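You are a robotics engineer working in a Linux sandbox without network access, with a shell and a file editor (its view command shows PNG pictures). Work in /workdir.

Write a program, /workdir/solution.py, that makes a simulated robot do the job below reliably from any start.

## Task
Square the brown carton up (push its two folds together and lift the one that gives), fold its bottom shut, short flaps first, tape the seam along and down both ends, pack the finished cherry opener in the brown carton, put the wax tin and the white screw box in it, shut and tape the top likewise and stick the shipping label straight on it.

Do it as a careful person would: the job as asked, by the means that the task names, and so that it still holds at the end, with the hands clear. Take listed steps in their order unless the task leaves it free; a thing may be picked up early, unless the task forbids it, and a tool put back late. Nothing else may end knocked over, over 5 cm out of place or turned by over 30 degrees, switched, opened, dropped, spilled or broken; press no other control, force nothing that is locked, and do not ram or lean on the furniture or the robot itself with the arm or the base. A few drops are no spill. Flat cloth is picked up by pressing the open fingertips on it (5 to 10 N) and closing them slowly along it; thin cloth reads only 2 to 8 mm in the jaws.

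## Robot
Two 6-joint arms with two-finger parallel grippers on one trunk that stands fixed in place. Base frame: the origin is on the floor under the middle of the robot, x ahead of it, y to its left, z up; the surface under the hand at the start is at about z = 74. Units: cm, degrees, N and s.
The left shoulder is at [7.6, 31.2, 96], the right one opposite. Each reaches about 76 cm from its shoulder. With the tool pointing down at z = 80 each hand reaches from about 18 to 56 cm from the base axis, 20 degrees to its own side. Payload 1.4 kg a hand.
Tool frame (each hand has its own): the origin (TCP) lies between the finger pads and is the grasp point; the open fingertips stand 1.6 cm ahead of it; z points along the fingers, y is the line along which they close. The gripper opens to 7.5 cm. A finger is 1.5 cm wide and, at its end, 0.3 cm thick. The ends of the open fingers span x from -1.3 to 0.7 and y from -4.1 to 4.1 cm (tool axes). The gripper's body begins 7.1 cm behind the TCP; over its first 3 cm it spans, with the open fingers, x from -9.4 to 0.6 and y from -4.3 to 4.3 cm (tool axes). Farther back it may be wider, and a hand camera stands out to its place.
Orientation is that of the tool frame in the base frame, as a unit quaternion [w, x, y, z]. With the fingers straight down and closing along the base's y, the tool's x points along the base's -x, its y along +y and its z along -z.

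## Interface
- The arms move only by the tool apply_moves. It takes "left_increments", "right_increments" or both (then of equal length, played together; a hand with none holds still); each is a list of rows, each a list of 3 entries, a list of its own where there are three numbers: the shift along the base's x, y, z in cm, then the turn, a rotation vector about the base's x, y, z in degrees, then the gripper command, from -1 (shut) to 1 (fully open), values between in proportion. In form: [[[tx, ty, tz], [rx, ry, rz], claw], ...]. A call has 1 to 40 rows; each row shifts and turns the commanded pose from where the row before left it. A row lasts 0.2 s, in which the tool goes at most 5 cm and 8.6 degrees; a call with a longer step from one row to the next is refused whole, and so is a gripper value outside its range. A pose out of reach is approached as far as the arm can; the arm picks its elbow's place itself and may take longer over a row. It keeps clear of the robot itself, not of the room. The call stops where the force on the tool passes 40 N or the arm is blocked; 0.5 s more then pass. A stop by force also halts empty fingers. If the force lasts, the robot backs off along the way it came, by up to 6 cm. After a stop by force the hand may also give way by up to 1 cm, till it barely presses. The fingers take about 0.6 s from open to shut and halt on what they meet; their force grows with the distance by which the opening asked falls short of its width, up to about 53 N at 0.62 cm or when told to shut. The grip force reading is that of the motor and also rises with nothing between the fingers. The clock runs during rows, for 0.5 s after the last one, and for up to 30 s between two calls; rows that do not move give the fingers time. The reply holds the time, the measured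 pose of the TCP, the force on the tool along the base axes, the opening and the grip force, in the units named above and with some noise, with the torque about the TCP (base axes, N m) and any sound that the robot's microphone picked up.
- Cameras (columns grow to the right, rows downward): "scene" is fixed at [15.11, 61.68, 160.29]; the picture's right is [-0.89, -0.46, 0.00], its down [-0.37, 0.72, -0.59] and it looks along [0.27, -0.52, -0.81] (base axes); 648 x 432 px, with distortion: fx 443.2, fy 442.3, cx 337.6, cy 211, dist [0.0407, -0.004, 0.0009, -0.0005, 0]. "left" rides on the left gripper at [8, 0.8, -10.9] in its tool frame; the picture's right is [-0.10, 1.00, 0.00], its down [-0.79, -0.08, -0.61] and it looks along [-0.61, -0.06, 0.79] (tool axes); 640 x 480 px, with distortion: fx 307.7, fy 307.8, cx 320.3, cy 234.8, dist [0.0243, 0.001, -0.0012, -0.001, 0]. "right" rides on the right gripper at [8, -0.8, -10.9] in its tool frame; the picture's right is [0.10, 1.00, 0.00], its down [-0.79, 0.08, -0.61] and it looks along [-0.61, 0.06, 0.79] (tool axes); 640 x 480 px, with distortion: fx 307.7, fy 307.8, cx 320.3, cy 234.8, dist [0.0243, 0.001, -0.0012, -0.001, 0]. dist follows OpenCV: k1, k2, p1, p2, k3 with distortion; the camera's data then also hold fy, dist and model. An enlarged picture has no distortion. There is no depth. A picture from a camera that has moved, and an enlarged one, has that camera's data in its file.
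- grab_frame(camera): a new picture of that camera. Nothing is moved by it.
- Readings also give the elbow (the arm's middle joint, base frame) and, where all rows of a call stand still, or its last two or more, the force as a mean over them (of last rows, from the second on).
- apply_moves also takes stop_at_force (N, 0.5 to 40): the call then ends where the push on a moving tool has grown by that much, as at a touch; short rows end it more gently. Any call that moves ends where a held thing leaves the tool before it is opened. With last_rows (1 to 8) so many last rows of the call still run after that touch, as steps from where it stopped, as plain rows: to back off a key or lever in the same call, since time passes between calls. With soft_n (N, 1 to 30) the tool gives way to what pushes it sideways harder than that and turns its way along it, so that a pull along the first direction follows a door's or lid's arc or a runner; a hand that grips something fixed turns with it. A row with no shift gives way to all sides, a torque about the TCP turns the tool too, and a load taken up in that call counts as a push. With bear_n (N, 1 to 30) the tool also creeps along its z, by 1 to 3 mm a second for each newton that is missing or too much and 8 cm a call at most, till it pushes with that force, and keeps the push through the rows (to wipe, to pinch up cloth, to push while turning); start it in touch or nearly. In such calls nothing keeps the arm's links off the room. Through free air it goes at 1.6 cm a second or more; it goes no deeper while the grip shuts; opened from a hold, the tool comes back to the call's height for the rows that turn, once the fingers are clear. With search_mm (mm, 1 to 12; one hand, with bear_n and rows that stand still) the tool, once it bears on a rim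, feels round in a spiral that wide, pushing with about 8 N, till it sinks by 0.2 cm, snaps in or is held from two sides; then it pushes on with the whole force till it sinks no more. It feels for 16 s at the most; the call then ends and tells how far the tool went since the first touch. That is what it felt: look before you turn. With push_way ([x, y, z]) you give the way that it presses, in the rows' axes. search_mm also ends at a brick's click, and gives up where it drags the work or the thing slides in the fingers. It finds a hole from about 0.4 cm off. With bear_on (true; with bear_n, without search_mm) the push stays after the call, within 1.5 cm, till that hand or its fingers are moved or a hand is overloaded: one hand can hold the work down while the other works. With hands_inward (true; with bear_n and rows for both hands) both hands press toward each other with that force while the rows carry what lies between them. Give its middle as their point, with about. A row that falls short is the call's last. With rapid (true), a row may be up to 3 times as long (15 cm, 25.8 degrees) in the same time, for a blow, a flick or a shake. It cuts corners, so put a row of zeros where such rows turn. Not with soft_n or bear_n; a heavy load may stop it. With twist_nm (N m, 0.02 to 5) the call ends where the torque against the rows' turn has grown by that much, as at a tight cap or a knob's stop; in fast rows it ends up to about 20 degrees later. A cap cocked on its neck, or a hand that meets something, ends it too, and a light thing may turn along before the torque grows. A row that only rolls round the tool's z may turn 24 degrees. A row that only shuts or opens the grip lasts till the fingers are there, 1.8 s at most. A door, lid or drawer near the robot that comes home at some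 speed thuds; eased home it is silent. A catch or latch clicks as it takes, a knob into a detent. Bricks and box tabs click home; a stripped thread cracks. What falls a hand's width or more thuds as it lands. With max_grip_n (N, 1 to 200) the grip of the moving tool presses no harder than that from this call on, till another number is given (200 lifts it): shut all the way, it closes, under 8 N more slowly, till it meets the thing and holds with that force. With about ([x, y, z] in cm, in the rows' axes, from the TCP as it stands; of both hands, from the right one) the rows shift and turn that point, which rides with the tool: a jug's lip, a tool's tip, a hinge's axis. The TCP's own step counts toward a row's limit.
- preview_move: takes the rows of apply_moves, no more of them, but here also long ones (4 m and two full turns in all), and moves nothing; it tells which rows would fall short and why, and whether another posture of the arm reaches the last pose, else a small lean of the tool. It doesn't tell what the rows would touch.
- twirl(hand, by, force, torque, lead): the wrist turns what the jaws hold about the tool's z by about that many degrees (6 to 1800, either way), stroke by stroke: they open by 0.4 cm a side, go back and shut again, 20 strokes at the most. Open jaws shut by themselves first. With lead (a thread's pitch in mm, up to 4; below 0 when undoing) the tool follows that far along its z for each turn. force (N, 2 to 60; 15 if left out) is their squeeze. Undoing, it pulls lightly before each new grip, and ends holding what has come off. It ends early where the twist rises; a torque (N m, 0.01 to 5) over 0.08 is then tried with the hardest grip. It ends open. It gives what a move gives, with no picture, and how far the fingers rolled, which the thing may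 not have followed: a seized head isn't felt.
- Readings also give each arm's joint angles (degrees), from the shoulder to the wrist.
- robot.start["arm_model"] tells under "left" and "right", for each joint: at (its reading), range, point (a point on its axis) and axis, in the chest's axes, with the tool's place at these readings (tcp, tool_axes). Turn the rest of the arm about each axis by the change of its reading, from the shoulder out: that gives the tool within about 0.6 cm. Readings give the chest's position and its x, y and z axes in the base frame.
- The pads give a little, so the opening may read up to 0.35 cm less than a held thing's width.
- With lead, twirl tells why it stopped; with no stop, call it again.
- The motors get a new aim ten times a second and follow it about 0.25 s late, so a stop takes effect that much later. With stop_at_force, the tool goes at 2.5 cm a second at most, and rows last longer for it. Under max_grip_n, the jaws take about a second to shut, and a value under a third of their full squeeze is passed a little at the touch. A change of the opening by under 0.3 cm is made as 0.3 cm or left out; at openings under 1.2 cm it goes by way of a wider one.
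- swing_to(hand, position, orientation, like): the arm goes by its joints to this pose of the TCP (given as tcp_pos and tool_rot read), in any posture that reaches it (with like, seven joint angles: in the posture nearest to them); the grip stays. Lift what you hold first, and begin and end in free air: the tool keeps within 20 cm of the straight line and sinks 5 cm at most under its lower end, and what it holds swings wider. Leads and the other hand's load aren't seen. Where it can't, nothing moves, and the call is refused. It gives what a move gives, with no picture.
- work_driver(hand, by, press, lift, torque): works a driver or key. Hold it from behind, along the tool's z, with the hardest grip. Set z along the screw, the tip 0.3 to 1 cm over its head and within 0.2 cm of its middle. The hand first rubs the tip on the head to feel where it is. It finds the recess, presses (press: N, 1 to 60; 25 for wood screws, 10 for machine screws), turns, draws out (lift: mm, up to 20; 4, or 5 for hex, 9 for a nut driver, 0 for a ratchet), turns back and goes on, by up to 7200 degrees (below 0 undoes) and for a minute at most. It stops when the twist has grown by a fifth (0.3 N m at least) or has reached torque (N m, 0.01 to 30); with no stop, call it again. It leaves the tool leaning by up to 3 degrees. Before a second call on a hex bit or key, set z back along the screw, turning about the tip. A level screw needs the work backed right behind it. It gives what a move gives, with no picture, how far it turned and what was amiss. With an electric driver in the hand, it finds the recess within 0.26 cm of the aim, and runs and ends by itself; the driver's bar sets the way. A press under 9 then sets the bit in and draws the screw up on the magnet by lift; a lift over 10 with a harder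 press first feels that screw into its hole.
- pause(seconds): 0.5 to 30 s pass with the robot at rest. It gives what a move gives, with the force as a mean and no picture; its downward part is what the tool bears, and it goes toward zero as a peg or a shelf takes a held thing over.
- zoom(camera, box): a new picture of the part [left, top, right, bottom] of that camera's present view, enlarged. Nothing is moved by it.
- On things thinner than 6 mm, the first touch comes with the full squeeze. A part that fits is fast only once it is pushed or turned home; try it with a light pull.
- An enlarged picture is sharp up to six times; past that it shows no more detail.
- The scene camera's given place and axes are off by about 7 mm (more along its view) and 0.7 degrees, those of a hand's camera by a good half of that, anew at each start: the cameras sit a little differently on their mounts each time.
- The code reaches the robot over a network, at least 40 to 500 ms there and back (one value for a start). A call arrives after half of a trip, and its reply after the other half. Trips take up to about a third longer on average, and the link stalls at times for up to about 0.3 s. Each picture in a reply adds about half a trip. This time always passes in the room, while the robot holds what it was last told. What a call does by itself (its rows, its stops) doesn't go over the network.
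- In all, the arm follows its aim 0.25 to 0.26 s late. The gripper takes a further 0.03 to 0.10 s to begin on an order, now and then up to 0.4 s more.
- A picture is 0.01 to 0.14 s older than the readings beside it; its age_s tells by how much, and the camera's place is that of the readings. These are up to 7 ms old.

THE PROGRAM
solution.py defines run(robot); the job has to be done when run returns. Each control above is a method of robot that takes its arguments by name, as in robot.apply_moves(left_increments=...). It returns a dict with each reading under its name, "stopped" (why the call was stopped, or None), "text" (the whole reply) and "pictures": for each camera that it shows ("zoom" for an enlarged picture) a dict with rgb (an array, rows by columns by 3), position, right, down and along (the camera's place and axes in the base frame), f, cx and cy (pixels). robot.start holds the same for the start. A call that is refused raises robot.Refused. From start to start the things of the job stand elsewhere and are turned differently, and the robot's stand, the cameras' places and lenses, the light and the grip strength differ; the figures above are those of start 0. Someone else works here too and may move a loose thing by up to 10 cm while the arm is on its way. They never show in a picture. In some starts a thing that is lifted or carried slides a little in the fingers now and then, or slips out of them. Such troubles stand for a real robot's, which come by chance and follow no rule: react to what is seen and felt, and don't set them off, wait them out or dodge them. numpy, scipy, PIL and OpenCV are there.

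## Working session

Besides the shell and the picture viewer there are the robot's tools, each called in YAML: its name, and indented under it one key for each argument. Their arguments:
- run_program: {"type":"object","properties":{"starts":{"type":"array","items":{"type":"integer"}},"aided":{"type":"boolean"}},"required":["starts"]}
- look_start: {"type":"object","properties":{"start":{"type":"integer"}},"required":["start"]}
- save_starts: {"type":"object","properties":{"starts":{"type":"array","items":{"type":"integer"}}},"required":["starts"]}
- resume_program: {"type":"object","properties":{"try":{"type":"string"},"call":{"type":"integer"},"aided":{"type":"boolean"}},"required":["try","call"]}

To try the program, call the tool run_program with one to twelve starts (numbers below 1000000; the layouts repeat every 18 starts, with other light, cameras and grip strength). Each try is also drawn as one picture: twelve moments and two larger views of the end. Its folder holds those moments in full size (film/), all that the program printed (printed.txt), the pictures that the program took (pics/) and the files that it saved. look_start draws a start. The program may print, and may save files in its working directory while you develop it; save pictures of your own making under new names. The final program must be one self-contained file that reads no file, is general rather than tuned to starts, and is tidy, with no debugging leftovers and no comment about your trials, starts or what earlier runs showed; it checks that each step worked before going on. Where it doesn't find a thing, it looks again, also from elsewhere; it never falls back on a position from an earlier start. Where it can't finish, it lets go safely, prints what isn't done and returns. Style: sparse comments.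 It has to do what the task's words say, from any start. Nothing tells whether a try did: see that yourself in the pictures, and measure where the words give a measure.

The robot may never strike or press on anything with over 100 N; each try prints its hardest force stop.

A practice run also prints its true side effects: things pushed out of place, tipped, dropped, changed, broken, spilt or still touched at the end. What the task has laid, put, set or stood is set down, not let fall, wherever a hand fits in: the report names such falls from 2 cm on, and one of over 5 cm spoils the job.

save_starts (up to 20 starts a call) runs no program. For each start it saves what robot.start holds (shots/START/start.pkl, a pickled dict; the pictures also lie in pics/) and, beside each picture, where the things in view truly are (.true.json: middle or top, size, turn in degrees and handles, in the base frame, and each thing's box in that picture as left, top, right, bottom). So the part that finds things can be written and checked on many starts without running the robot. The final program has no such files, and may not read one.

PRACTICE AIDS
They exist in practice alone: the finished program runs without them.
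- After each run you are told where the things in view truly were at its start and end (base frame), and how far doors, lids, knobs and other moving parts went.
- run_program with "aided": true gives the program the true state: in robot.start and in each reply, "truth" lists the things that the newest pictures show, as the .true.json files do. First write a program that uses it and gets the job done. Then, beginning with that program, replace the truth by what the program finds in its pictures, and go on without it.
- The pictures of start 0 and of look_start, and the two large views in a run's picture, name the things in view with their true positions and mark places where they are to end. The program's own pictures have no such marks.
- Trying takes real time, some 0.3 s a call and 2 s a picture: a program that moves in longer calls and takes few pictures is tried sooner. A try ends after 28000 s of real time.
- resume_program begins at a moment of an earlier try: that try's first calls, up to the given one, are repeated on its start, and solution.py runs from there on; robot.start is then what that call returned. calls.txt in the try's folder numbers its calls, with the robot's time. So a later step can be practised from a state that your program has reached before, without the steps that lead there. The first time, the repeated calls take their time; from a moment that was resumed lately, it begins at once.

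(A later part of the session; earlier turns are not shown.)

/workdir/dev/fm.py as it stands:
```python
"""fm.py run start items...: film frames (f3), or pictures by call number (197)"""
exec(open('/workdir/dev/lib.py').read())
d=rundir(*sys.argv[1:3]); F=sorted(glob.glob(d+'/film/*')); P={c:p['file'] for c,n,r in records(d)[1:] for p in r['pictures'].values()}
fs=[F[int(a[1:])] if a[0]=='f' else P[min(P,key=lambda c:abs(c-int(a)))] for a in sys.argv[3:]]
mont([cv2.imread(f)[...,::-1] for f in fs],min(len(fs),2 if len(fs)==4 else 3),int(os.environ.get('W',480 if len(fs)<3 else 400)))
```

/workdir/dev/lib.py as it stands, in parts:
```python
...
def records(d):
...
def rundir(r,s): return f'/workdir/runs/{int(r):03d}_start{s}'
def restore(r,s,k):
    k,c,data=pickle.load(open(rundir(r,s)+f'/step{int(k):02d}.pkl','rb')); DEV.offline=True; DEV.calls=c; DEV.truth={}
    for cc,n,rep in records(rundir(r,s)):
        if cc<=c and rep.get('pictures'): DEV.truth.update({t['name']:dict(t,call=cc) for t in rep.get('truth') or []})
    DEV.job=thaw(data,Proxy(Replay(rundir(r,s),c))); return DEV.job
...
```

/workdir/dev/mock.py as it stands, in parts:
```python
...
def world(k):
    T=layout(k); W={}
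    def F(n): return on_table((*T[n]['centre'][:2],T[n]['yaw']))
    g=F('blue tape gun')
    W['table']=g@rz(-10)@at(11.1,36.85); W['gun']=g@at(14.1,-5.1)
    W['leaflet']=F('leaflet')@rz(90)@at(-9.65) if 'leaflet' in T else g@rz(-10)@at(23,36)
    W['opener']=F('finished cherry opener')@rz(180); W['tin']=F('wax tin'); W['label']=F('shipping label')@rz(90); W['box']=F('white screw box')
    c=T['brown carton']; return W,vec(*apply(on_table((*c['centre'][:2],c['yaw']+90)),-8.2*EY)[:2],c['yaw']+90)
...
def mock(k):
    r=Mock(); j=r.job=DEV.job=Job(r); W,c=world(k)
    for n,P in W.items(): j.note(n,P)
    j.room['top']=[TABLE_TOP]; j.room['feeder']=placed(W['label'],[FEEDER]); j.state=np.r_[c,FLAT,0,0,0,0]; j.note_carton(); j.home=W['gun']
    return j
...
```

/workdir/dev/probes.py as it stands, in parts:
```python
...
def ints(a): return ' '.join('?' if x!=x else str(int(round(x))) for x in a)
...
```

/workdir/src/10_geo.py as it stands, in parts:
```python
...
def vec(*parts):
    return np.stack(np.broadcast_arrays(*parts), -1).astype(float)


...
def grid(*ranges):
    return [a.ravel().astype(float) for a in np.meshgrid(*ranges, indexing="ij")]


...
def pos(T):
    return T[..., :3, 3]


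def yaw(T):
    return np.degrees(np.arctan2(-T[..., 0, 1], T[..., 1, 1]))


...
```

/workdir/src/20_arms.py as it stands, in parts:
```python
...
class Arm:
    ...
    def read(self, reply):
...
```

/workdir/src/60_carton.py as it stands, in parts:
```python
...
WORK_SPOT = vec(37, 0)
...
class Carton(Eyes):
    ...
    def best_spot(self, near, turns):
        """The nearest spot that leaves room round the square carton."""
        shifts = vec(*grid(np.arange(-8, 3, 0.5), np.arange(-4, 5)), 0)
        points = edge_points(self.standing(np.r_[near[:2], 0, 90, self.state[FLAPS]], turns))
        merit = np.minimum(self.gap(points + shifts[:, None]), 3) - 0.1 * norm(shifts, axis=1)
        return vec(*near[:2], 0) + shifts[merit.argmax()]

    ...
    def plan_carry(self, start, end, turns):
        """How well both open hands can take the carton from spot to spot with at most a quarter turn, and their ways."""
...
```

```bash
cd /workdir && cat dev/lib.py dev/hooks.py dev/mock.py; dev/pr 82
```

```text
import glob,pickle,json,sys,time,os
for _f in sorted(glob.glob('/workdir/src/[0-9]*.py')): exec(compile(open(_f).read(),_f,'exec'))
np.set_printoptions(precision=2,suppress=True,linewidth=200)
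def load(f):
    c=json.load(open(f[:-4]+'.json')); c['rgb']=cv2.imread(f)[...,::-1]; return c
def draw(v,solids,im=None,col=(255,0,255)):
    im=v.rgb.copy() if im is None else im
    cs,_=cv2.findContours(v.paint(solids).astype(np.uint8),cv2.RETR_LIST,cv2.CHAIN_APPROX_NONE); cv2.drawContours(im,cs,-1,col,1); return im
def mont(ims,cols=3,w=640,f='/workdir/dev/m.png',h=None):
    ims=[cv2.resize(i,(w,h or w*3//4),interpolation=cv2.INTER_AREA) for i in ims]
    while len(ims)%cols: ims.append(ims[0]*0)
    cv2.imwrite(f,np.vstack([np.hstack(ims[i:i+cols]) for i in range(0,len(ims),cols)])[...,::-1])
def layout(k):
    T={}
    for s in (k,k+18):
        for f in glob.glob(f'/workdir/shots/{s}/pics/*.true.json'):
            for t in json.load(open(f))['things']: T.setdefault(t['name'],t)
    if os.path.exists(f'/workdir/dev/truth{k}.json'):
        for n,t in json.load(open(f'/workdir/dev/truth{k}.json')).items(): T.setdefault(n,t)
    return T
def hooks():
    for f in ('hooks.py','probes.py'):
        if os.path.exists('/workdir/dev/'+f): exec(compile(open('/workdir/dev/'+f).read(),f,'exec'),globals())
def records(d):
    R=[]; f=open(d+'/rec.pkl','rb')
    while True:
        try: c,n,r=pickle.load(f)
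        except Exception: break
        if n=='sent': R[-1][2]['sent']=r
        else: R.append((c,n,r))
    files=sorted(glob.glob(d+'/pics/*.png'),key=lambda f:int(os.path.basename(f).split('_')[0])); P=[p for c,n,r in R[1:] for p in r['pictures'].values()]
    for p,f in zip(P,files[len(files)-len(P):]): p['file']=f
    return R
class Replay:
    Refused=KeyError
    def __init__(s,d,call=0): R=records(d); s.start=R[0][2]; s.R=[r for r in R[1:] if r[0]>call]; s.last=s.start
    def apply_moves(s,**k):
        if not s.R: raise SystemExit
        if s.R[0][1] in('apply_moves','pause','swing_to'): s.last=s.R.pop(0)[2]; return s.last
        return dict(s.last,stopped=None)
    pause=swing_to=apply_moves
    def grab_frame(s,camera,**k):
        while s.R and s.R[0][1] in('apply_moves','pause','swing_to'): DEV.job.take(dict(s.apply_moves(),stopped=None))
        if not s.R: raise SystemExit
        c,n,r=s.R.pop(0); DEV.calls=c-1
        return dict(r,pictures={n:dict(p,rgb=cv2.imread(p['file'])[...,::-1]) for n,p in r['pictures'].items()})
def rundir(r,s): return f'/workdir/runs/{int(r):03d}_start{s}'
def restore(r,s,k):
    k,c,data=pickle.load(open(rundir(r,s)+f'/step{int(k):02d}.pkl','rb')); DEV.offline=True; DEV.calls=c; DEV.truth={}
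    for cc,n,rep in records(rundir(r,s)):
        if cc<=c and rep.get('pictures'): DEV.truth.update({t['name']:dict(t,call=cc) for t in rep.get('truth') or []})
    DEV.job=thaw(data,Proxy(Replay(rundir(r,s),c))); return DEV.job
hooks()
def crop(v,solids,pad=1.25,out=400,over=None):
    uv=v.project(corners(solids)); c=(uv.min(0)+uv.max(0))/2; k=min(8,out/((uv.max(0)-uv.min(0))*(1,4/3)).max()/pad)
    import copy; w=copy.copy(v); o=vec(out/2,out*3/8)-c*k
    w.rgb=cv2.warpAffine(v.rgb,np.array([[k,0,o[0]],[0,k,o[1]]]),(out,out*3//4)); w.f=v.f*k; w.mid=v.mid*k+o; w.rim=w.rgb[...,0]>0; im=None
    for s,col in zip([solids] if over is None else over,[(255,0,255),(0,255,0),(255,0,0),(0,255,255)]*9): im=draw(w,s,im,col)
    return w.rgb if im is None else im
def visible(v,solids): return (sample(v.hidden,v.project(corners(solids)),1.)==0).mean()
def cal(s): return thaw(open(f'/tmp/cal{s}.pkl','rb').read(),None)
STARTS=(0,1,2,3,4,5,7,10,11,13,15,16)
def gather(r,s,k,upto=9999):
    """replay a step and keep every view, with copies of the job's state at that time"""
    import copy
    global say
    j=restore(r,s,k); V={}; old=Job.snap; keep=say; say=lambda *a: None
    def snap(s,a):
        v=old(s,a); V[DEV.calls]=v; v.place=dict(s.place); v.state=None if s.state is None else s.state.copy(); v.turns=s.turns; v.loads=[(a.pose,a.load) for a in s.arms]; v.truth=dict(DEV.truth)
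        if DEV.calls>=upto: raise SystemExit
        return v
    Job.snap=snap
    try: j.work(k)
    except SystemExit: pass
    Job.snap=old; say=keep; return j,V
def rectify(v,T,xs,ys,k=20,step=2):
    X,Y=np.meshgrid(np.arange(*xs,1/k),np.arange(ys[1],ys[0],-1/k)); im=sample(v.rgb,v.project(apply(T,vec(X,Y,0)))).astype(np.uint8).copy()
    for x in range(xs[0],xs[1],step):
        for y in range(ys[0],ys[1],step): cv2.circle(im,((x-xs[0])*k,(ys[1]-y)*k),2 if x%10==0 and y%10==0 else 1,(255,255,0) if x*y==0 else (255,0,0),-1)
    return im
def show(im): cv2.imwrite('/workdir/dev/m.png',im[...,::-1])
def view_at(j,r,s,call):
    """the view taken at a call, with the job's arms set as they stood"""
    for c,n,rep in records(rundir(r,s)):
        if c>call: break
        if rep.get('pictures') and rep.get('truth'): DEV.truth.update({t['name']:dict(t,call=c) for t in rep['truth']})
        if 'sent' in rep:
            for a,S in zip(j.arms,rep['sent']): a.sent=None if rep['stopped'] else S; a.read(rep); a.relax()
        last=rep
    DEV.calls=call
    if not last.get('pictures'): return
    n,p=next(iter(last['pictures'].items()))
    class R:
        def grab_frame(s,camera): return dict(pictures={n:dict(p,rgb=cv2.imread(p['file'])[...,::-1])})
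    keep=j.robot; j.robot=R(); v=Eyes.snap(j,getattr(j,n)); j.robot=keep; return v
def shots(r,s,a=0,b=9999): return [(c,next(iter(rep['pictures']))[0]) for c,n,rep in records(rundir(r,s))[1:] if a<=c<=b and rep['pictures'] and 'scene' not in rep['pictures']]


# ======================= development hooks =======================
import pickle, io, time, base64, zlib, traceback, sys, os
cv2.setNumThreads(1)
np.set_printoptions(precision=1,suppress=True,linewidth=250)
class DEV: calls=0; resume=None; truth={}; job=None; log=None; t=0; stop=None; verbose=False; offline=False; start=None; t0=time.process_time()
def say(*a): print(' '.join(' '.join(str(round(float(x),2)) if isinstance(x,(float,np.floating)) else str(x) for x in a).split()).replace('[ ','['),flush=True)
def freeze(job):
    G=globals()
    class P(pickle.Pickler):
        def persistent_id(s,o):
            if o is job.robot: return 'robot'
            n=getattr(o,'__name__',None) if callable(o) else None
            if n and G.get(n) is o: return n
    f=io.BytesIO(); P(f).dump(job); return f.getvalue()
def thaw(data,robot):
    class U(pickle.Unpickler):
        def persistent_load(s,n): return robot if n=='robot' else globals()[n]
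    job=U(io.BytesIO(data)).load(); keep=Eyes.__init__; Eyes.__init__=lambda s,r: None
    job.__dict__={**Job(robot).__dict__,**job.__dict__}; Eyes.__init__=keep; return job
class Proxy:
    def __init__(s,robot): s.r=robot; s.start=robot.start; s.Refused=robot.Refused; s.note('start',{},robot.start)
    def note(s,name,kw,rep):
        DEV.t=rep.get('t',DEV.t)
        if rep.get('truth') and rep.get('pictures'): DEV.truth.update({t['name']:dict(t,call=DEV.calls) for t in rep['truth']})
        if DEV.offline: return
        if DEV.log is None: DEV.log=open('rec.pkl','wb')
        r=dict(rep); r['pictures']={n:{k:v for k,v in p.items() if k!='rgb' or name=='start'} for n,p in (rep.get('pictures') or {}).items()}
        pickle.dump((DEV.calls,name,r),DEV.log); DEV.log.flush()
    def __getattr__(s,name):
        f=getattr(s.r,name)
        def g(**kw):
            rep=f(**kw); DEV.calls+=1; s.note(name,kw,rep); return rep
        return g
_take=Motion.take
def take(self,reply):
    if 'sent' in reply:
        for a,s in zip(self.arms,reply['sent']): a.sent=s
    if not DEV.offline: pickle.dump((DEV.calls,'sent',[a.sent for a in self.arms]),DEV.log)
    h=reply.get('heard')
    if reply['stopped'] or (h and str(h)!='rip') or 'out of reach' in reply['text']:
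        say(f'#{DEV.calls}',(reply['stopped'] or '')[:70],h or '','REACH' if 'out of reach' in reply['text'] else '','<'.join(f'{f.name}' for f in traceback.extract_stack()[-3:-7:-1]))
    _take(self,reply)
    if DEV.verbose: say(f'#{DEV.calls}',*[x for a in self.arms for x in (a.name[0],apply(a.pose,a.point),'e',apply(a.pose,a.point)-apply(a.goal,a.point),'F',a.felt().round(0),a.opening)],h or '')
Motion.take=take
_attempt=Job.attempt
def checkpoint(self,k):
    if not DEV.offline: pickle.dump((k,DEV.calls,freeze(self)),open(f'step{k:02d}.pkl','wb'))
def attempt(self,k,step):
    checkpoint(self,k)
    if DEV.stop is not None and k>=DEV.stop: say('halt at',k,f'#{DEV.calls} t{DEV.t:.0f} cpu{time.process_time()-DEV.t0:.0f}'); raise SystemExit
    say(f'== {k} {self.steps()[k][0]} #{DEV.calls} t{DEV.t:.0f} cpu{time.process_time()-DEV.t0:.0f}')
    _attempt(self,k,step)
    if k==len(self.steps())-1: checkpoint(self,k+1); say(f'== end #{DEV.calls} t{DEV.t:.0f} cpu{time.process_time()-DEV.t0:.0f}')
Job.attempt=attempt
def run(robot):
    try:
        if DEV.resume:
            k,DEV.calls,data=DEV.resume; DEV.job=job=thaw(data,Proxy(robot))
        else: k=0; DEV.job=job=Job(Proxy(robot))
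        if DEV.start: k=DEV.start(job,k)
        if k is not None: job.work(k)
    except SystemExit: pass
    except Exception: print(traceback.format_exc()[-1500:])
    if not DEV.offline: print(' '*2500)
exec(open('/workdir/dev/lib.py').read())
DEV.offline=True; say=lambda *a: None
class Mock:
    def __init__(s):
        s.P={n:links(k,vec(5+5*k,-25,95,55,0,0))[-1] for n,k in(('left',1),('right',-1))}; s.w={'left':7.5,'right':7.5}; s.rows=s.thick=0; s.job=None; s.start=s.rep(); s.worst=(9,)
    def rep(s):
        r=dict(stopped=None,text='',pictures={})
        for n,P in s.P.items():
            q=Rotation.from_matrix(P[:3,:3]).as_quat(); r[n+'_tool_rot']=[q[3],*q[:3]]; r[n+'_tcp_pos']=pos(P); r[n+'_opening']=s.w[n]
            r['pictures'][n]=dict(f=307,cx=4,cy=3,rgb=np.zeros((6,8,3),np.uint8),position=apply(P,vec(8,0,-10.9)),right=along(P,EY),along=along(P,vec(-.61,0,.79)))
        return r
    def apply_moves(s,**k):
        for a in s.job.arms:
            s.P[a.name]=a.goal; s.w[a.name]=max(a.width,HEFTS[a.load.name].widths[0] if a.load else s.thick)
        s.rows+=max(len(v) for n,v in k.items() if 'incr' in n)+3; return dict(s.rep(),sent=[a.goal for a in s.job.arms],heard='rip')
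    def pause(s,**k): return s.rep()
def world(k):
    T=layout(k); W={}
    def F(n): return on_table((*T[n]['centre'][:2],T[n]['yaw']))
    g=F('blue tape gun')
    W['table']=g@rz(-10)@at(11.1,36.85); W['gun']=g@at(14.1,-5.1)
    W['leaflet']=F('leaflet')@rz(90)@at(-9.65) if 'leaflet' in T else g@rz(-10)@at(23,36)
    W['opener']=F('finished cherry opener')@rz(180); W['tin']=F('wax tin'); W['label']=F('shipping label')@rz(90); W['box']=F('white screw box')
    c=T['brown carton']; return W,vec(*apply(on_table((*c['centre'][:2],c['yaw']+90)),-8.2*EY)[:2],c['yaw']+90)
LOG=[]
def mock(k):
    r=Mock(); j=r.job=DEV.job=Job(r); W,c=world(k)
    for n,P in W.items(): j.note(n,P)
    j.room['top']=[TABLE_TOP]; j.room['feeder']=placed(W['label'],[FEEDER]); j.state=np.r_[c,FLAT,0,0,0,0]; j.note_carton(); j.home=W['gun']
    return j
Job.snap=lambda s,a: None
Job.fit_carton=lambda s,v,state,turns,*a: (state.copy(),1)
Job.locate=lambda s,*a,**k: True
Job.see_load=lambda s,*a: None
Job.see_label=lambda s: True
Mock.Refused=KeyError
def _grasp(s,arm,name,old=Job.grasp):
    s.robot.thick=HEFTS[name].widths[0]; old(s,arm,name); s.robot.thick=0
Job.grasp=_grasp
def shown(v,c,p): return np.zeros(p.shape[:-1])+(np.arange(len(p))<2)[:,None],np.ones(p.shape[:-1])
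@wrap(Job,'hand_over')
def _(go,s,g,*a):
    go(); t=s.other(g); r=s.rate(t,t.goal[None],skip=('arms',))[0]
    if r<WARN or os.environ.get('HO'): LOG.append(f'ho{r:.1f} {ints(t.q)}')
@wrap(Job,'carry')
def _(go,s,spot,turns):
    r,ways=s.plan_carry(s.state[:3],spot,turns)
    if r<WARN: LOG.append(f'carry{r:.1f}'+''.join(why(s,a,P,push=F,skip=('carton','arms'),width=OPEN) for a,P,F in ways))
    go()
def choose(s,arm,ways,cost=0,**how):
    r,k=s.best(arm,ways,cost,**how); name=sys._getframe(1).f_code.co_name
    if r<WARN: LOG.append(f'{name}:{arm.name[0]}{r:.1f}'+why(s,arm,ways[k],**how))
    return k
def why(s,arm,P,skip=(),room=2.5,push=0*EZ,point=TIP,**how):
    P=P.reshape(-1,4,4); q,m=arm.solve(P,push,point); c={n:s.clearance(arm,q,skip=[x for x in list(s.room)+['arms'] if x!=n],**how)/room for n in ['self']+list(s.room)+['arms'] if n not in skip}; c['joint']=m/12
    n=min(c,key=lambda n:c[n].min()); i=c[n].argmin(); return f'({n}@{i}'+(f' q{np.minimum(q[i]-JOINT_LOW,JOINT_HIGH-q[i]).argmin()+1}' if n=='joint' else '')+')'
Motion.choose=choose; WARN=.5
_move=Motion.move
def move(s,*ways,**o):
    name=sys._getframe(1).f_code.co_name
    for a,P,F,p in ways:
        how=dict(skip=['carton','arms']+SKIP+(list(HEFTS) if name in('pick','grip','put') else []),touch=list(s.room),room=1.5,push=F,point=p); r=s.rate(a,P,**how).min()
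        if r<WARN-.4: LOG.append(f'{name}>{a.name[0]}{r:.1f}'+why(s,a,P,**how))
    _move(s,*ways,**o)
Motion.move=move; SKIP=[]
def trial(f,ks=range(18)):
    for k in ks:
        j=mock(k); LOG.clear(); t=time.time()
        try: f(j)
        except Trouble as e: LOG.append(f'!! {e} '+'<'.join(x.name for x in traceback.extract_tb(e.__traceback__)[:1:-1]))
        print(k,' '.join(dict.fromkeys(map(str,LOG))),f'| {j.robot.rows*.2:.0f}s cpu{time.time()-t:.0f}',flush=True)
KS=[int(a) for a in sys.argv[1:]] or range(18)
--- 082_start0
== 0 look round #0 t0 cpu0
found [45.4 -11.3 0.2] lea 0.5,-0.1,-1 gun -0.1,0.3,0 ope 0.4,0.4,-1 tin 0.1,-0.0,0 lab -0.0,-0.4,-1 box 0.1,0.4,-50
== 1 square the carton up #36 t62 cpu5
#40 see k0 [45.1 -11.3 0.1] 2 1 0 1 0 d [-0.3 0. -0. ] m1.00/5 | e [-0.3 0. -0.3] 2 0 0 0 ? tilt 0
#44 confirm [0.8 -0.2 0. -0.9] 0.89
#52 see k0 [35. -13. -0.3] 3 3 0 -1 0 d [0. 0.3 -0.3] m0.94/2 | e [-0.3 0.2 -0.2] 2 0 0 0 ? tilt 0
#67 see k0 [35.4 -14. -2.1] 90 0 -2 -2 0 d [0.3 -0.8 -1.8] m0.89/5 | e [-0.1 0.2 -0.3] 90 0 0 0 0 tilt 0
== 2 turn its bottom up #67 t137 cpu9
#71 see k0 [35.5 -14.1 -2.4] 90 -1 -2 -1 -1 d [0.1 -0.1 -0.3] m0.92/1 | e [-0. 0.1 -0.5] 90 0 0 0 0 tilt 0
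#76 confirm [0.9 -0.5 0.7 -2.7] 0.79
#86 see k1 [27.5 -1. 0. ] 90 -1 -2 -1 -1 d [0. 0. 0.] m0.39/54 | e [-13.9 -1.4 -39.5] 66 0 0 0 1 tilt 90
#86 !! the carton was not found see_carton<carry<turn_carton
#97 see k1 [27.5 -1. 0. ] 90 -1 -2 -1 -1 d [0. 0. 0.] m0.41/54 | e [-13.9 -1.4 -39.5] 66 0 0 0 1 tilt 90
#97 !! the carton was not found see_carton<turn_carton
#108 see k1 [27.5 -1. 0. ] 90 -1 -2 -1 -1 d [0. 0. 0.] m0.33/54 | e [-13.9 -1.4 -39.5] 66 0 0 0 1 tilt 90
#108 !! the carton was not found see_carton<turn_carton
#119 see k1 [27.5 -1. 0. ] 90 -1 -2 -1 -1 d [0. 0. 0.] m0.46/54 | e [-13.9 -1.4 -39.5] 66 0 0 0 1 tilt 90
#119 !! the carton was not found see_carton<turn_carton
Stopped: the carton was not found. Not done: turn its bottom up; fold the bottom's short flaps; fold the bottom's long flaps; tape the bottom; turn the carton upright; pack the opener; put the tin in; put the screw box i
--- 082_start1
== 0 look round #0 t0 cpu0
found [29.5 -3.6 6.5] lea 0.2,0.1,1 gun 0.7,0.4,1 ope -0.3,0.3,0 tin 0.1,-0.2,0 lab 0.1,0.2,0 box -0.0,0.5,0
== 1 square the carton up #36 t70 cpu5
#40 see k0 [29.4 -3.4 6.6] 2 0 0 0 0 d [-0. 0.2 0.2] m1.01/5 | e [0. 0.2 0.3] 2 0 0 0 ? tilt 0
#52 see k0 [30.4 0.6 0.8] 2 0 0 -2 0 d [-0.6 -0. 0.8] m1.06/2 | e [-0.3 0.1 0.2] 2 0 0 0 0 tilt 0
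#56 confirm [0.7 0.1 0. -1.3] 1.02
#67 see k0 [30.6 2.6 2.2] 3 0 0 -2 0 d [0.3 3.2 1.4] m1.03/5 | e [0.1 0.1 0.4] 2 0 0 0 ? tilt 0
#67 !! the carton is not square square_up
#74 see k0 [30.4 2.6 2. ] 2 0 0 -2 0 d [-0.2 -0. -0.2] m0.99/5 | e [-0.1 0.1 0.2] 2 0 0 0 ? tilt 0
#86 see k0 [30.8 0.7 0.5] 2 0 1 -1 0 d [-0.2 0.1 0.5] m1.42/2 | e [-0.1 0.1 0.4] 2 0 0 0 ? tilt 0
#101 see k0 [30.6 2.5 1.2] 3 1 1 -2 0 d [-0.1 3. 0.7] m1.01/5 | e [-0. 0. 0.6] 2 0 0 0 ? tilt 0
#101 !! the carton is not square square_up
#108 see k0 [30.6 2.6 0.8] 2 0 2 -2 1 d [-0. 0.1 -0.4] m0.99/5 | e [-0.1 0.1 0.2] 2 0 0 0 0 tilt 0
#120 see k0 [30.8 0.7 0.6] 1 1 1 -2 1 d [-0.2 0.1 0.6] m1.02/2 | e [-0.3 0.1 0. ] 2 0 0 0 ? tilt 0
#135 see k0 [30.3 -3.6 0.1] 89 1 0 -2 1 d [-0.4 -3.1 -0.5] m0.83/5 | e [0.2 0.1 0. ] 89 1 0 0 0 tilt 0
== 2 turn its bottom up #135 t309 cpu17
#139 see k0 [30.3 -3.8 0.5] 90 1 -1 -2 1 d [0. -0.2 0.5] m0.88/1 | e [0.2 -0.1 0.5] 89 1 0 0 0 tilt 0
#148 see k0 [30.9 -1.3 0.5] 87 1 0 -2 2 d [-0.1 -0.3 0.5] m0.96/1 | e [0.1 -0.1 0.4] 88 1 0 0 0 tilt 0
#159 see k1 [33.9 -0. 0.1] 89 3 -2 -3 2 d [-0.1 -0. 0.1] m0.89/1 | e [0.2 0.1 0. ] 88 1 0 0 0 tilt 90
== 3 fold the bottom's short flaps #159 t379 cpu22
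#163 see k1 [33.9 0.1 0.7] 89 11 0 -1 1 d [-0. 0.1 0.6] m0.94/3 | e [0.2 0.2 0.7] 88 1 0 0 0 tilt 90
#175 see k1 [34.2 0. 0.7] 89 2 92 -1 92 d [0.4 -0. -0. ] m0.88/4 | e [0.6 0.2 0.6] 88 1 97 0 96 tilt 90
== 4 fold the bottom's long flaps #175 t414 cpu23
#179 see k1 [34.2 0. 0.9] 89 2 92 -1 92 d [0. -0. 0.2] m0.86/5 | e [0.6 0.2 0.9] 88 1 97 0 96 tilt 90
#192 see k1 [34.6 -0. -0.6] 87 1 92 53 93 d [0.4 -0.1 -1.5] m0.77/3 | e [0.2 0.5 0.5] 88 1 97 53 96 tilt 90
#205 see k1 [34.1 0.2 -4.5] 88 56 92 51 93 d [-0.5 0.2 -3.9] m0.73/3 | e [0.2 0.4 0.6] 88 53 97 53 96 tilt 90
== 5 tape the bottom #205 t491 cpu26
#213 see k1 [34. -0. -4.7] 89 54 92 52 93 d [-0.1 -0.2 -0.2] m0.83/3 | e [0.1 0.2 0.4] 88 53 97 53 96 tilt 90
#213 tape _________ _________
#222 see k1 [35.5 2. 0.5] 90 55 92 71 93 d [0.5 0. 0.5] m0.92/1 | e [0.2 0.4 0.5] 89 53 97 53 96 tilt 90
#222 !! the right hand has no room to work choose<pick<bring_gun<tape_seam
#233 see k1 [35.7 1.9 1. ] 89 54 92 52 93 d [0.1 -0.1 0.6] m0.91/3 | e [0.3 0.3 1. ] 89 53 97 53 96 tilt 90
#233 tape _________ _________
#233 !! the right hand has no room to work choose<pick<bring_gun<tape_seam
#244 see k1 [35.9 1.9 0.5] 89 54 93 53 93 d [0.3 -0. -0.6] m0.87/3 | e [0.5 0.2 0.4] 89 53 97 53 96 tilt 90
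#244 tape _________ _________
#244 !! the right hand has no room to work choose<pick<bring_gun<tape_seam
#255 see k1 [35.9 1.8 0.1] 90 53 93 55 93 d [-0. -0. -0.3] m0.71/3 | e [0.5 0.2 0.1] 89 53 97 53 96 tilt 90
#255 tape _________ _________
#255 !! the right hand has no room to work choose<pick<bring_gun<tape_seam
--- 082_start5
== 0 look round #0 t0 cpu0
found [45.6 3.3 -3. ] lea 0.3,-0.2,-0 gun 0.1,0.1,0 ope 0.2,0.3,-1 tin -0.2,0.1,0 lab 0.2,0.1,-1 box 0.2,-0.5,-15
== 1 square the carton up #36 t64 cpu5
#40 see k0 [45.6 3.4 -3. ] 2 1 0 -2 -1 d [-0.1 0. 0. ] m0.98/5 | e [-0.1 0. -0.1] 2 0 0 0 0 tilt 0
#52 see k0 [37.3 3.3 -0.7] 2 2 -2 -2 0 d [0.3 -0. -0.7] m1.00/2 | e [-0.3 0. -0.2] 2 0 0 0 0 tilt 0
#68 see k0 [37.3 -0.7 -2.9] 91 3 -2 -4 -1 d [-0.1 -0.8 -2.1] m0.82/5 | e [-0.2 -0.1 -0.6] 92 0 0 0 0 tilt 0
== 2 turn its bottom up #68 t141 cpu9
#72 see k0 [37.5 -0.7 -3.1] 91 3 -2 -5 -1 d [0.2 -0. -0.2] m0.78/1 | e [0. -0.1 -0.8] 92 0 0 0 0 tilt 0
#76 confirm [1.8 -0.4 0.6 -2.1] 0.7
#76 !! the carton is not where it was confirm_carton<carry<turn_carton
#83 see k0 [37.4 -0.7 -3.2] 92 4 -1 -6 -1 d [-0.1 -0. -0.1] m0.79/1 | e [-0.1 -0.1 -0.9] 92 0 0 0 0 tilt 0
#87 confirm [1.7 -0.4 0.5 -3.1] 0.71
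#87 !! the carton is not where it was confirm_carton<carry<turn_carton
#94 see k0 [37.4 -0.6 -2.4] 92 4 -1 -5 0 d [-0. 0.1 0.8] m0.83/1 | e [-0.1 0. -0.1] 92 0 0 0 0 tilt 0
#98 confirm [2.1 -0.7 -0.3 -3.1] 0.77
#98 !! the carton is not where it was confirm_carton<carry<turn_carton
#105 see k0 [37.4 -0.6 -3. ] 92 4 0 -4 0 d [-0. -0.1 -0.6] m0.84/1 | e [-0.1 -0.1 -0.7] 92 0 0 0 0 tilt 0
#109 confirm [1.7 -0.4 0.4 -3.1] 0.58
#109 !! the carton is not where it was confirm_carton<carry<turn_carton
Stopped: the carton is not where it was. Not done: turn its bottom up; fold the bottom's short flaps; fold the bottom's long flaps; tape the bottom; turn the carton upright; pack the opener; put the tin in; put the screw
--- 082_start7
== 0 look round #0 t0 cpu0
found [33.1 -6. -0.5] lea 0.2,0.0,-0 gun 0.4,0.3,1 ope -0.1,-0.2,0 tin -0.1,0.1,0 lab -1.9,-1.8,-90 box 0.2,-0.0,3
== 1 square the carton up #36 t67 cpu5
#40 see k0 [33.2 -6.1 -0.2] 2 0 -1 1 0 d [0.1 -0. 0.3] m1.00/5 | e [0.1 -0. 0.3] 2 0 0 0 ? tilt 0
#52 see k0 [32.9 -3. -0.4] 1 -1 -1 -1 -1 d [-0.1 0.1 -0.4] m1.00/2 | e [-0.2 0. 0.1] 2 0 0 0 0 tilt 0
#67 see k0 [33. -7.9 -1.4] 89 -1 -1 -3 -1 d [0.1 -2.7 -1. ] m0.89/5 | e [0.1 0. 0.3] 89 0 0 0 0 tilt 0
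== 2 turn its bottom up #67 t143 cpu9
#71 see k0 [33. -7.8 -1.6] 88 -1 -1 -3 0 d [-0. 0.1 -0.2] m0.90/1 | e [0.1 0.1 0.1] 89 0 0 0 0 tilt 0
#81 see k0 [33.3 -2.4 -1.1] 89 1 0 -4 1 d [0.3 -0.4 -1.1] m0.84/1 | e [-0. -0.4 -0. ] 89 0 0 0 0 tilt 0
#91 see k1 [33.6 -0.2 -1.3] 91 4 -2 -3 -2 d [-0.4 -0.2 -1.3] m0.89/1 | e [0.1 -0.2 -0.2] 91 0 0 0 0 tilt 90
== 3 fold the bottom's short flaps #91 t206 cpu13
#95 see k1 [33.7 -0. -0.7] 89 4 -1 -2 -4 d [0.1 0.1 0.6] m0.86/3 | e [0.3 -0. 0.3] 91 0 0 0 0 tilt 90
#105 see k1 [37.1 0.1 -0.5] 90 2 -5 -1 -2 d [0.1 0.1 -0.5] m0.85/1 | e [0.1 0. -0. ] 90 0 0 0 0 tilt 90
#117 see k1 [37.5 -0.1 -1. ] 92 2 57 -1 92 d [0.4 -0.1 -0.5] m0.76/4 | e [0.5 -0.1 -0.5] 90 0 97 0 96 tilt 90
#117 !! a short flap stands up fold_short_flaps
#124 see k1 [37.5 -0. -0.4] 93 2 96 0 92 d [0. 0.1 0.5] m0.74/21 | e [0.5 -0. 0. ] 90 0 97 0 96 tilt 90
#136 see k1 [37.4 -0.1 -0.1] 92 1 56 -2 92 d [-0.2 -0.1 0.4] m0.74/4 | e [0.5 -0.1 0.4] 90 0 100 0 100 tilt 90
#136 !! a short flap stands up fold_short_flaps
#143 see k1 [37.5 0. -0.7] 93 1 56 -1 92 d [0.1 0.1 -0.7] m0.73/3 | e [0.6 -0. -0.3] 90 0 100 0 100 tilt 90
#155 see k1 [37.4 -0.1 -0.6] 93 4 55 0 92 d [-0.1 -0.1 0.1] m0.66/108 | e [0.5 -0.2 -0.1] 90 0 100 0 101 tilt 90
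#155 !! a short flap stands up fold_short_flaps
#162 see k1 [37.4 -0.2 -0.8] 92 5 90 -4 90 d [-0. -0. -0.2] m0.84/3 | e [0.4 -0.2 -0.3] 90 0 100 0 101 tilt 90
#174 see k1 [37.3 -0. -0.5] 92 6 58 -4 51 d [-0.1 0.2 0.3] m0.75/4 | e [0.4 -0. -0. ] 90 0 100 0 102 tilt 90
#174 !! a short flap stands up fold_short_flaps
Stopped: a short flap stands up. Not done: fold the bottom's short flaps; fold the bottom's long flaps; tape the bottom; turn the carton upright; pack the opener; put the tin in; put the screw box in; fold the top's shor
```

```bash
cd /workdir && cat > dev/t2.py <<'E'
exec(open('/workdir/dev/lib.py').read())
j=restore(82,0,2)
for n,P in j.place.items(): print(n,pos(P),yaw(P))
for spot in [j.state]+sorted(vec(*grid([34, 37, 40], [-6, -3, 0, 3])), key=lambda p: norm(p - WORK_SPOT)):
    ends=j.best_spot(spot,0),j.best_spot(spot,1)
    print(spot[:2],ends,round(j.plan_carry(*ends,1)[0],2),round(j.plan_carry(j.state[:3],ends[1],1)[0],2))
E
dev/py dev/t2.py; dev/py dev/fm.py 82 0 f0 f5 f6 f7 f8 f9; sed -n 72,86p runs/082_start0/calls.txt | cut -c1-200
```

```text
table [ 56.5 -11.9  74. ] -2.3759308891704367
leaflet [ 66.7 -10.8  74. ] -5.859844791347129
gun [ 58.9 -51.9  74. ] 8.660133041055769
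opener [49.  22.6 74. ] -7.651605411161199
tin [68.5 15.8 74. ] 0.0008248881831846128
label [ 67.3 -44.7  74. ] -18.873999924559264
box [71.5 26.8 74. ] 51.3856443754995
[ 35.4 -14. ] (array([ 35.4, -14. ,   0. ]), array([ 35.4, -14. ,   0. ])) -0.4 -0.58
[37.  0.] (array([36.5, -3. ,  0. ]), array([37., -3.,  0.])) 0.27 0.12
[34.  0.] (array([34., -3.,  0.]), array([33., -2.,  0.])) 0.14 0.25
[37. -3.] (array([37., -3.,  0.]), array([37., -3.,  0.])) 0.27 0.12
[37.  3.] (array([32., -1.,  0.]), array([29., -1.,  0.])) 0.47 0.47
[40.  0.] (array([40., -4.,  0.]), array([40., -3.,  0.])) 0.38 -0.08
[34. -3.] (array([34., -3.,  0.]), array([34., -3.,  0.])) 0.17 0.25
[34.  3.] (array([32., -1.,  0.]), array([27.5, -1. ,  0. ])) 0.6 0.47
[40. -3.] (array([40., -4.,  0.]), array([40., -3.,  0.])) 0.38 -0.08
[40.  3.] (array([32., -1.,  0.]), array([32., -1.,  0.])) 0.3 0.25
[37. -6.] (array([37., -6.,  0.]), array([37., -6.,  0.])) 0.4 -0.08
[34. -6.] (array([34., -6.,  0.]), array([34., -6.,  0.])) 0.19 -0.03
[40. -6.] (array([40., -6.,  0.]), array([40., -6.,  0.])) 0.51 -0.27
72 146.5 s apply_moves
73 156.1 s apply_moves
74 157.2 s apply_moves
75 157.3 s grab_frame
76 157.5 s grab_frame
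77 166.2 s apply_moves
78 167.6 s apply_moves
79 175.6 s apply_moves
80 175.7 s grab_frame
81 181.9 s apply_moves
82 182.0 s grab_frame
83 185.3 s apply_moves
84 185.4 s grab_frame
85 186.7 s apply_moves
86 186.8 s grab_frame
```

View /workdir/dev/m.png

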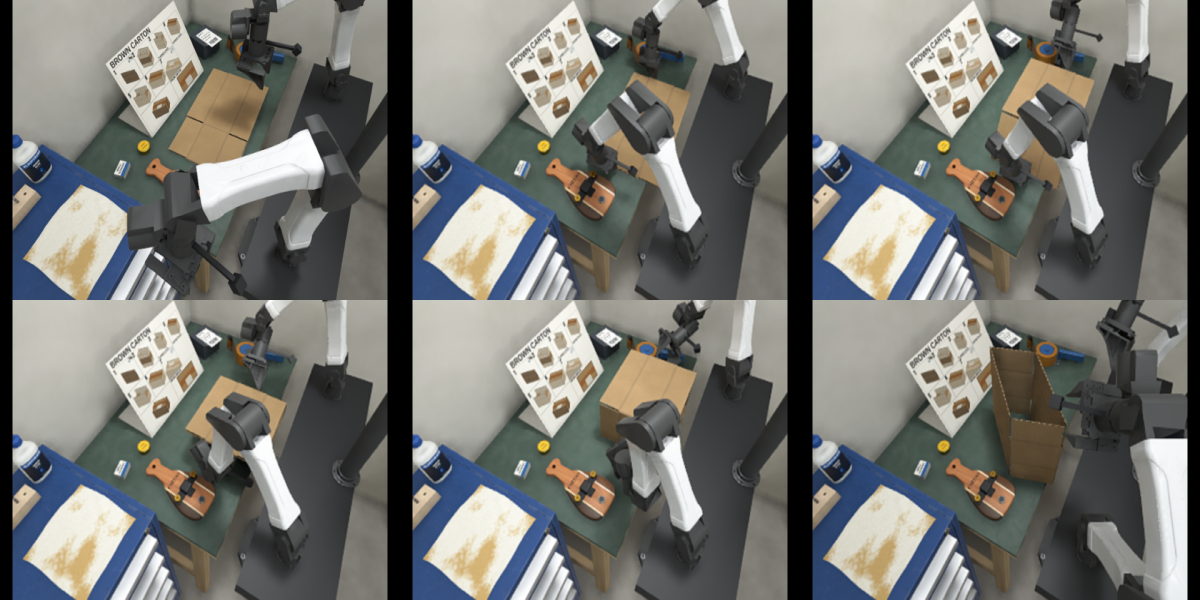

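```bash
cd /workdir && cat dev/tx.py dev/tips.py; cat > dev/t2.py <<'E'
exec(open('/workdir/dev/lib.py').read())
for c,n,r in records(rundir(82,0)):
    if 74<=c<=82:
        print(c,n,r['left_tcp_pos'],r['right_tcp_pos'],r['left_force'],r['right_force'],r.get('heard'),[(t['centre'],t['yaw'],t['tilt']) for t in r.get('truth') or [] if t['name']=='brown carton'])
E
dev/py dev/t2.py; dev/py dev/fm.py 82 0 80 82
cat > dev/t2.py <<'E'
exec(open('/workdir/dev/mock.py').read())
for k in range(18):
    W,c=world(k); T=W['table']; print(k,'edge x at y=0: %.1f'%(pos(T)[0]-31.5/np.cos(np.radians(yaw(T)))+pos(T)[1]*np.tan(np.radians(yaw(T)))),'yaw',round(yaw(T)),'carton',c,*[f'{n[:3]} {ints((*pos(P)[:2],yaw(P)))},' for n,P in W.items()])
E
dev/py dev/t2.py
```

```text
"""tx.py run start from to: replies"""
exec(open('/workdir/dev/lib.py').read())
np.set_printoptions(precision=1)
r,s,a,b=sys.argv[1:5]
for c,n,rep in records(rundir(r,s)):
    if int(a)<=c<=int(b) and n!='grab_frame':
        print(c,n[:5],f"t{rep['t']:.0f}",*[f"{h[0]} {np.array(rep[h+'_tcp_pos'])} q {ints(rep[h+'_joint angles'])} lag {ints(joints(k,S)[0]-joints(k,at(*rep[h+'_tcp_pos'])@turn(np.degrees(Rotation.from_quat(np.roll(rep[h+'_tool_rot'],-1)).as_rotvec())))[0])} F {ints(rep[h+'_force'])} o{rep[h+'_opening']} g{rep[h+'_grip_force']:.0f} |" for h,k,S in zip(('left','right'),(1,-1),rep.get('sent',[HERE]*2)) if len(sys.argv)<6 or h[0]==sys.argv[5]],rep['stopped'] or '',rep.get('heard',''))
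exec(open('/workdir/dev/lib.py').read())
np.set_printoptions(precision=1)
r,s,k,a,b=map(int,sys.argv[1:6])
j=restore(r,s,k)
for c,n,rep in records(rundir(r,s)):
    if a<=c<=b and 'sent' in rep:
        for A,S in zip(j.arms,rep['sent']): A.sent=S; A.read(rep)
        say(c,*[x for A in j.arms for x in (A.name[0],apply(A.pose,TIP),'cmd',apply(A.sent,TIP)-apply(A.read_pose,TIP),'lag',A.lag,'F',A.felt(),ints(rep[A.name+'_force']))])
74 apply_moves [34.09, 6.31, 83.85] [32.16, -32.2, 85.78] [-0.1, -0.1, 0.6] [0.4, 0.9, 0.8] None [([35.5, -13.0, 74.2], -90.0, 0)]
0 edge x at y=0: 25.0 yaw 0 carton [45.3 -9.8  2. ] tab 56 -11 0, gun 60 -50 10, lea 66 -8 -3, ope 47 24 -5, tin 68 18 78, lab 68 -42 -16, box 70 29 -77,
1 edge x at y=0: 10.0 yaw 0 carton [30.4 -3.3  7. ] tab 42 -1 0, gun 45 -40 10, lea 47 8 1, ope 27 33 0, tin 48 42 -175, lab 54 -35 5, box 49 34 23,
2 edge x at y=0: 25.0 yaw 0 carton [45.1 -5.2 -7. ] tab 56 -1 0, gun 60 -40 10, lea 63 -3 -1, ope 42 32 3, tin 61 27 -13, lab 76 -35 -15, box 73 37 -45,
3 edge x at y=0: 10.0 yaw 0 carton [ 32.6 -16.   12. ] tab 42 -11 0, gun 45 -50 10, lea 52 -13 0, ope 32 24 5, tin 59 26 79, lab 56 -46 34, box 54 17 -101,
4 edge x at y=0: 15.0 yaw 0 carton [ 34.5 -11.    0. ] tab 46 -11 0, gun 50 -50 10, lea 58 -12 0, ope 34 24 0, tin 63 22 -179, lab 60 -44 0, box 63 31 -32,
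5 edge x at y=0: 25.0 yaw 0 carton [46.7  3.6 -3. ] tab 56 4 0, gun 60 -35 10, lea 63 1 -4, ope 44 42 1, tin 69 30 39, lab 76 -30 -35, box 77 39 -104,
6 edge x at y=0: 20.0 yaw 0 carton [41.8 -6.4  9. ] tab 52 -1 0, gun 55 -40 10, lea 60 -5 7, ope 37 37 -3, tin 57 32 -9, lab 64 -37 -8, box 70 27 -30,
7 edge x at y=0: 15.0 yaw 0 carton [34.5 -6.   0. ] tab 46 -6 0, gun 50 -45 10, lea 58 -7 0, ope 42 32 178, tin 62 25 -37, lab 60 -39 0, box 54 -6 114,
8 edge x at y=0: 10.0 yaw 0 carton [31.6 -6.2  4. ] tab 42 -1 0, gun 45 -40 10, lea 49 -3 5, ope 30 34 -1, tin 58 39 -120, lab 62 -35 -3, box 52 27 43,
9 edge x at y=0: 20.0 yaw 0 carton [39.5  4.   0. ] tab 52 4 0, gun 55 -35 10, lea 63 3 0, ope 39 39 0, tin 60 28 12, lab 64 -29 0, box 69 40 -148,
10 edge x at y=0: 15.0 yaw 0 carton [ 34.8 -16.5  -6. ] tab 46 -11 0, gun 50 -50 10, lea 55 -10 -7, ope 31 22 1, tin 50 25 150, lab 65 -46 9, box 63 28 23,
11 edge x at y=0: 25.0 yaw 0 carton [39.8 -5.2 13. ] tab 56 -6 0, gun 60 -45 10, lea 67 -9 0, ope 46 30 -1, tin 67 32 132, lab 77 -39 5, box 66 17 -1,
12 edge x at y=0: 15.0 yaw 0 carton [34.5 -1.   0. ] tab 46 -1 0, gun 50 -40 10, lea 58 -2 0, ope 34 34 0, tin 61 24 100, lab 60 -34 0, box 62 38 -37,
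13 edge x at y=0: 20.0 yaw 0 carton [ 39.5 -11.    0. ] tab 52 -11 0, gun 55 -50 10, lea 63 -12 0, ope 39 24 0, tin 59 30 144, lab 64 -44 0, box 59 1 -70,
14 edge x at y=0: 20.0 yaw 0 carton [34.9 -7.7 -6. ] tab 52 -6 0, gun 55 -45 10, lea 60 -8 0, ope 40 31 -6, tin 60 29 -141, lab 63 -39 13, box 64 19 111,
15 edge x at y=0: 25.0 yaw 0 carton [42.3  1.8  1. ] tab 56 4 0, gun 60 -35 10, lea 61 0 1, ope 45 42 -1, tin 69 33 88, lab 69 -33 16, box 74 41 -51,
16 edge x at y=0: 20.0 yaw 0 carton [44.1 -3.8 14. ] tab 52 -1 0, gun 55 -40 10, lea 63 0 1, ope 37 38 1, tin 68 38 -147, lab 72 -36 24, box 57 31 116,
17 edge x at y=0: 20.0 yaw 0 carton [39.5 -6.   0. ] tab 52 -6 0, gun 55 -45 10, lea 63 -7 0, ope 39 29 0, tin 59 36 -170, lab 64 -39 0, box 69 25 140,Traceback (most recent call last):
  File "/workdir/dev/t2.py", line 4, in <module>
    print(c,n,r['left_tcp_pos'],r['right_tcp_pos'],r['left_force'],r['right_force'],r.get('heard'),[(t['centre'],t['yaw'],t['tilt']) for t in r.get('truth') or [] if t['name']=='brown carton'])
              ~^^^^^^^^^^^^^^^^
KeyError: 'left_tcp_pos'
```

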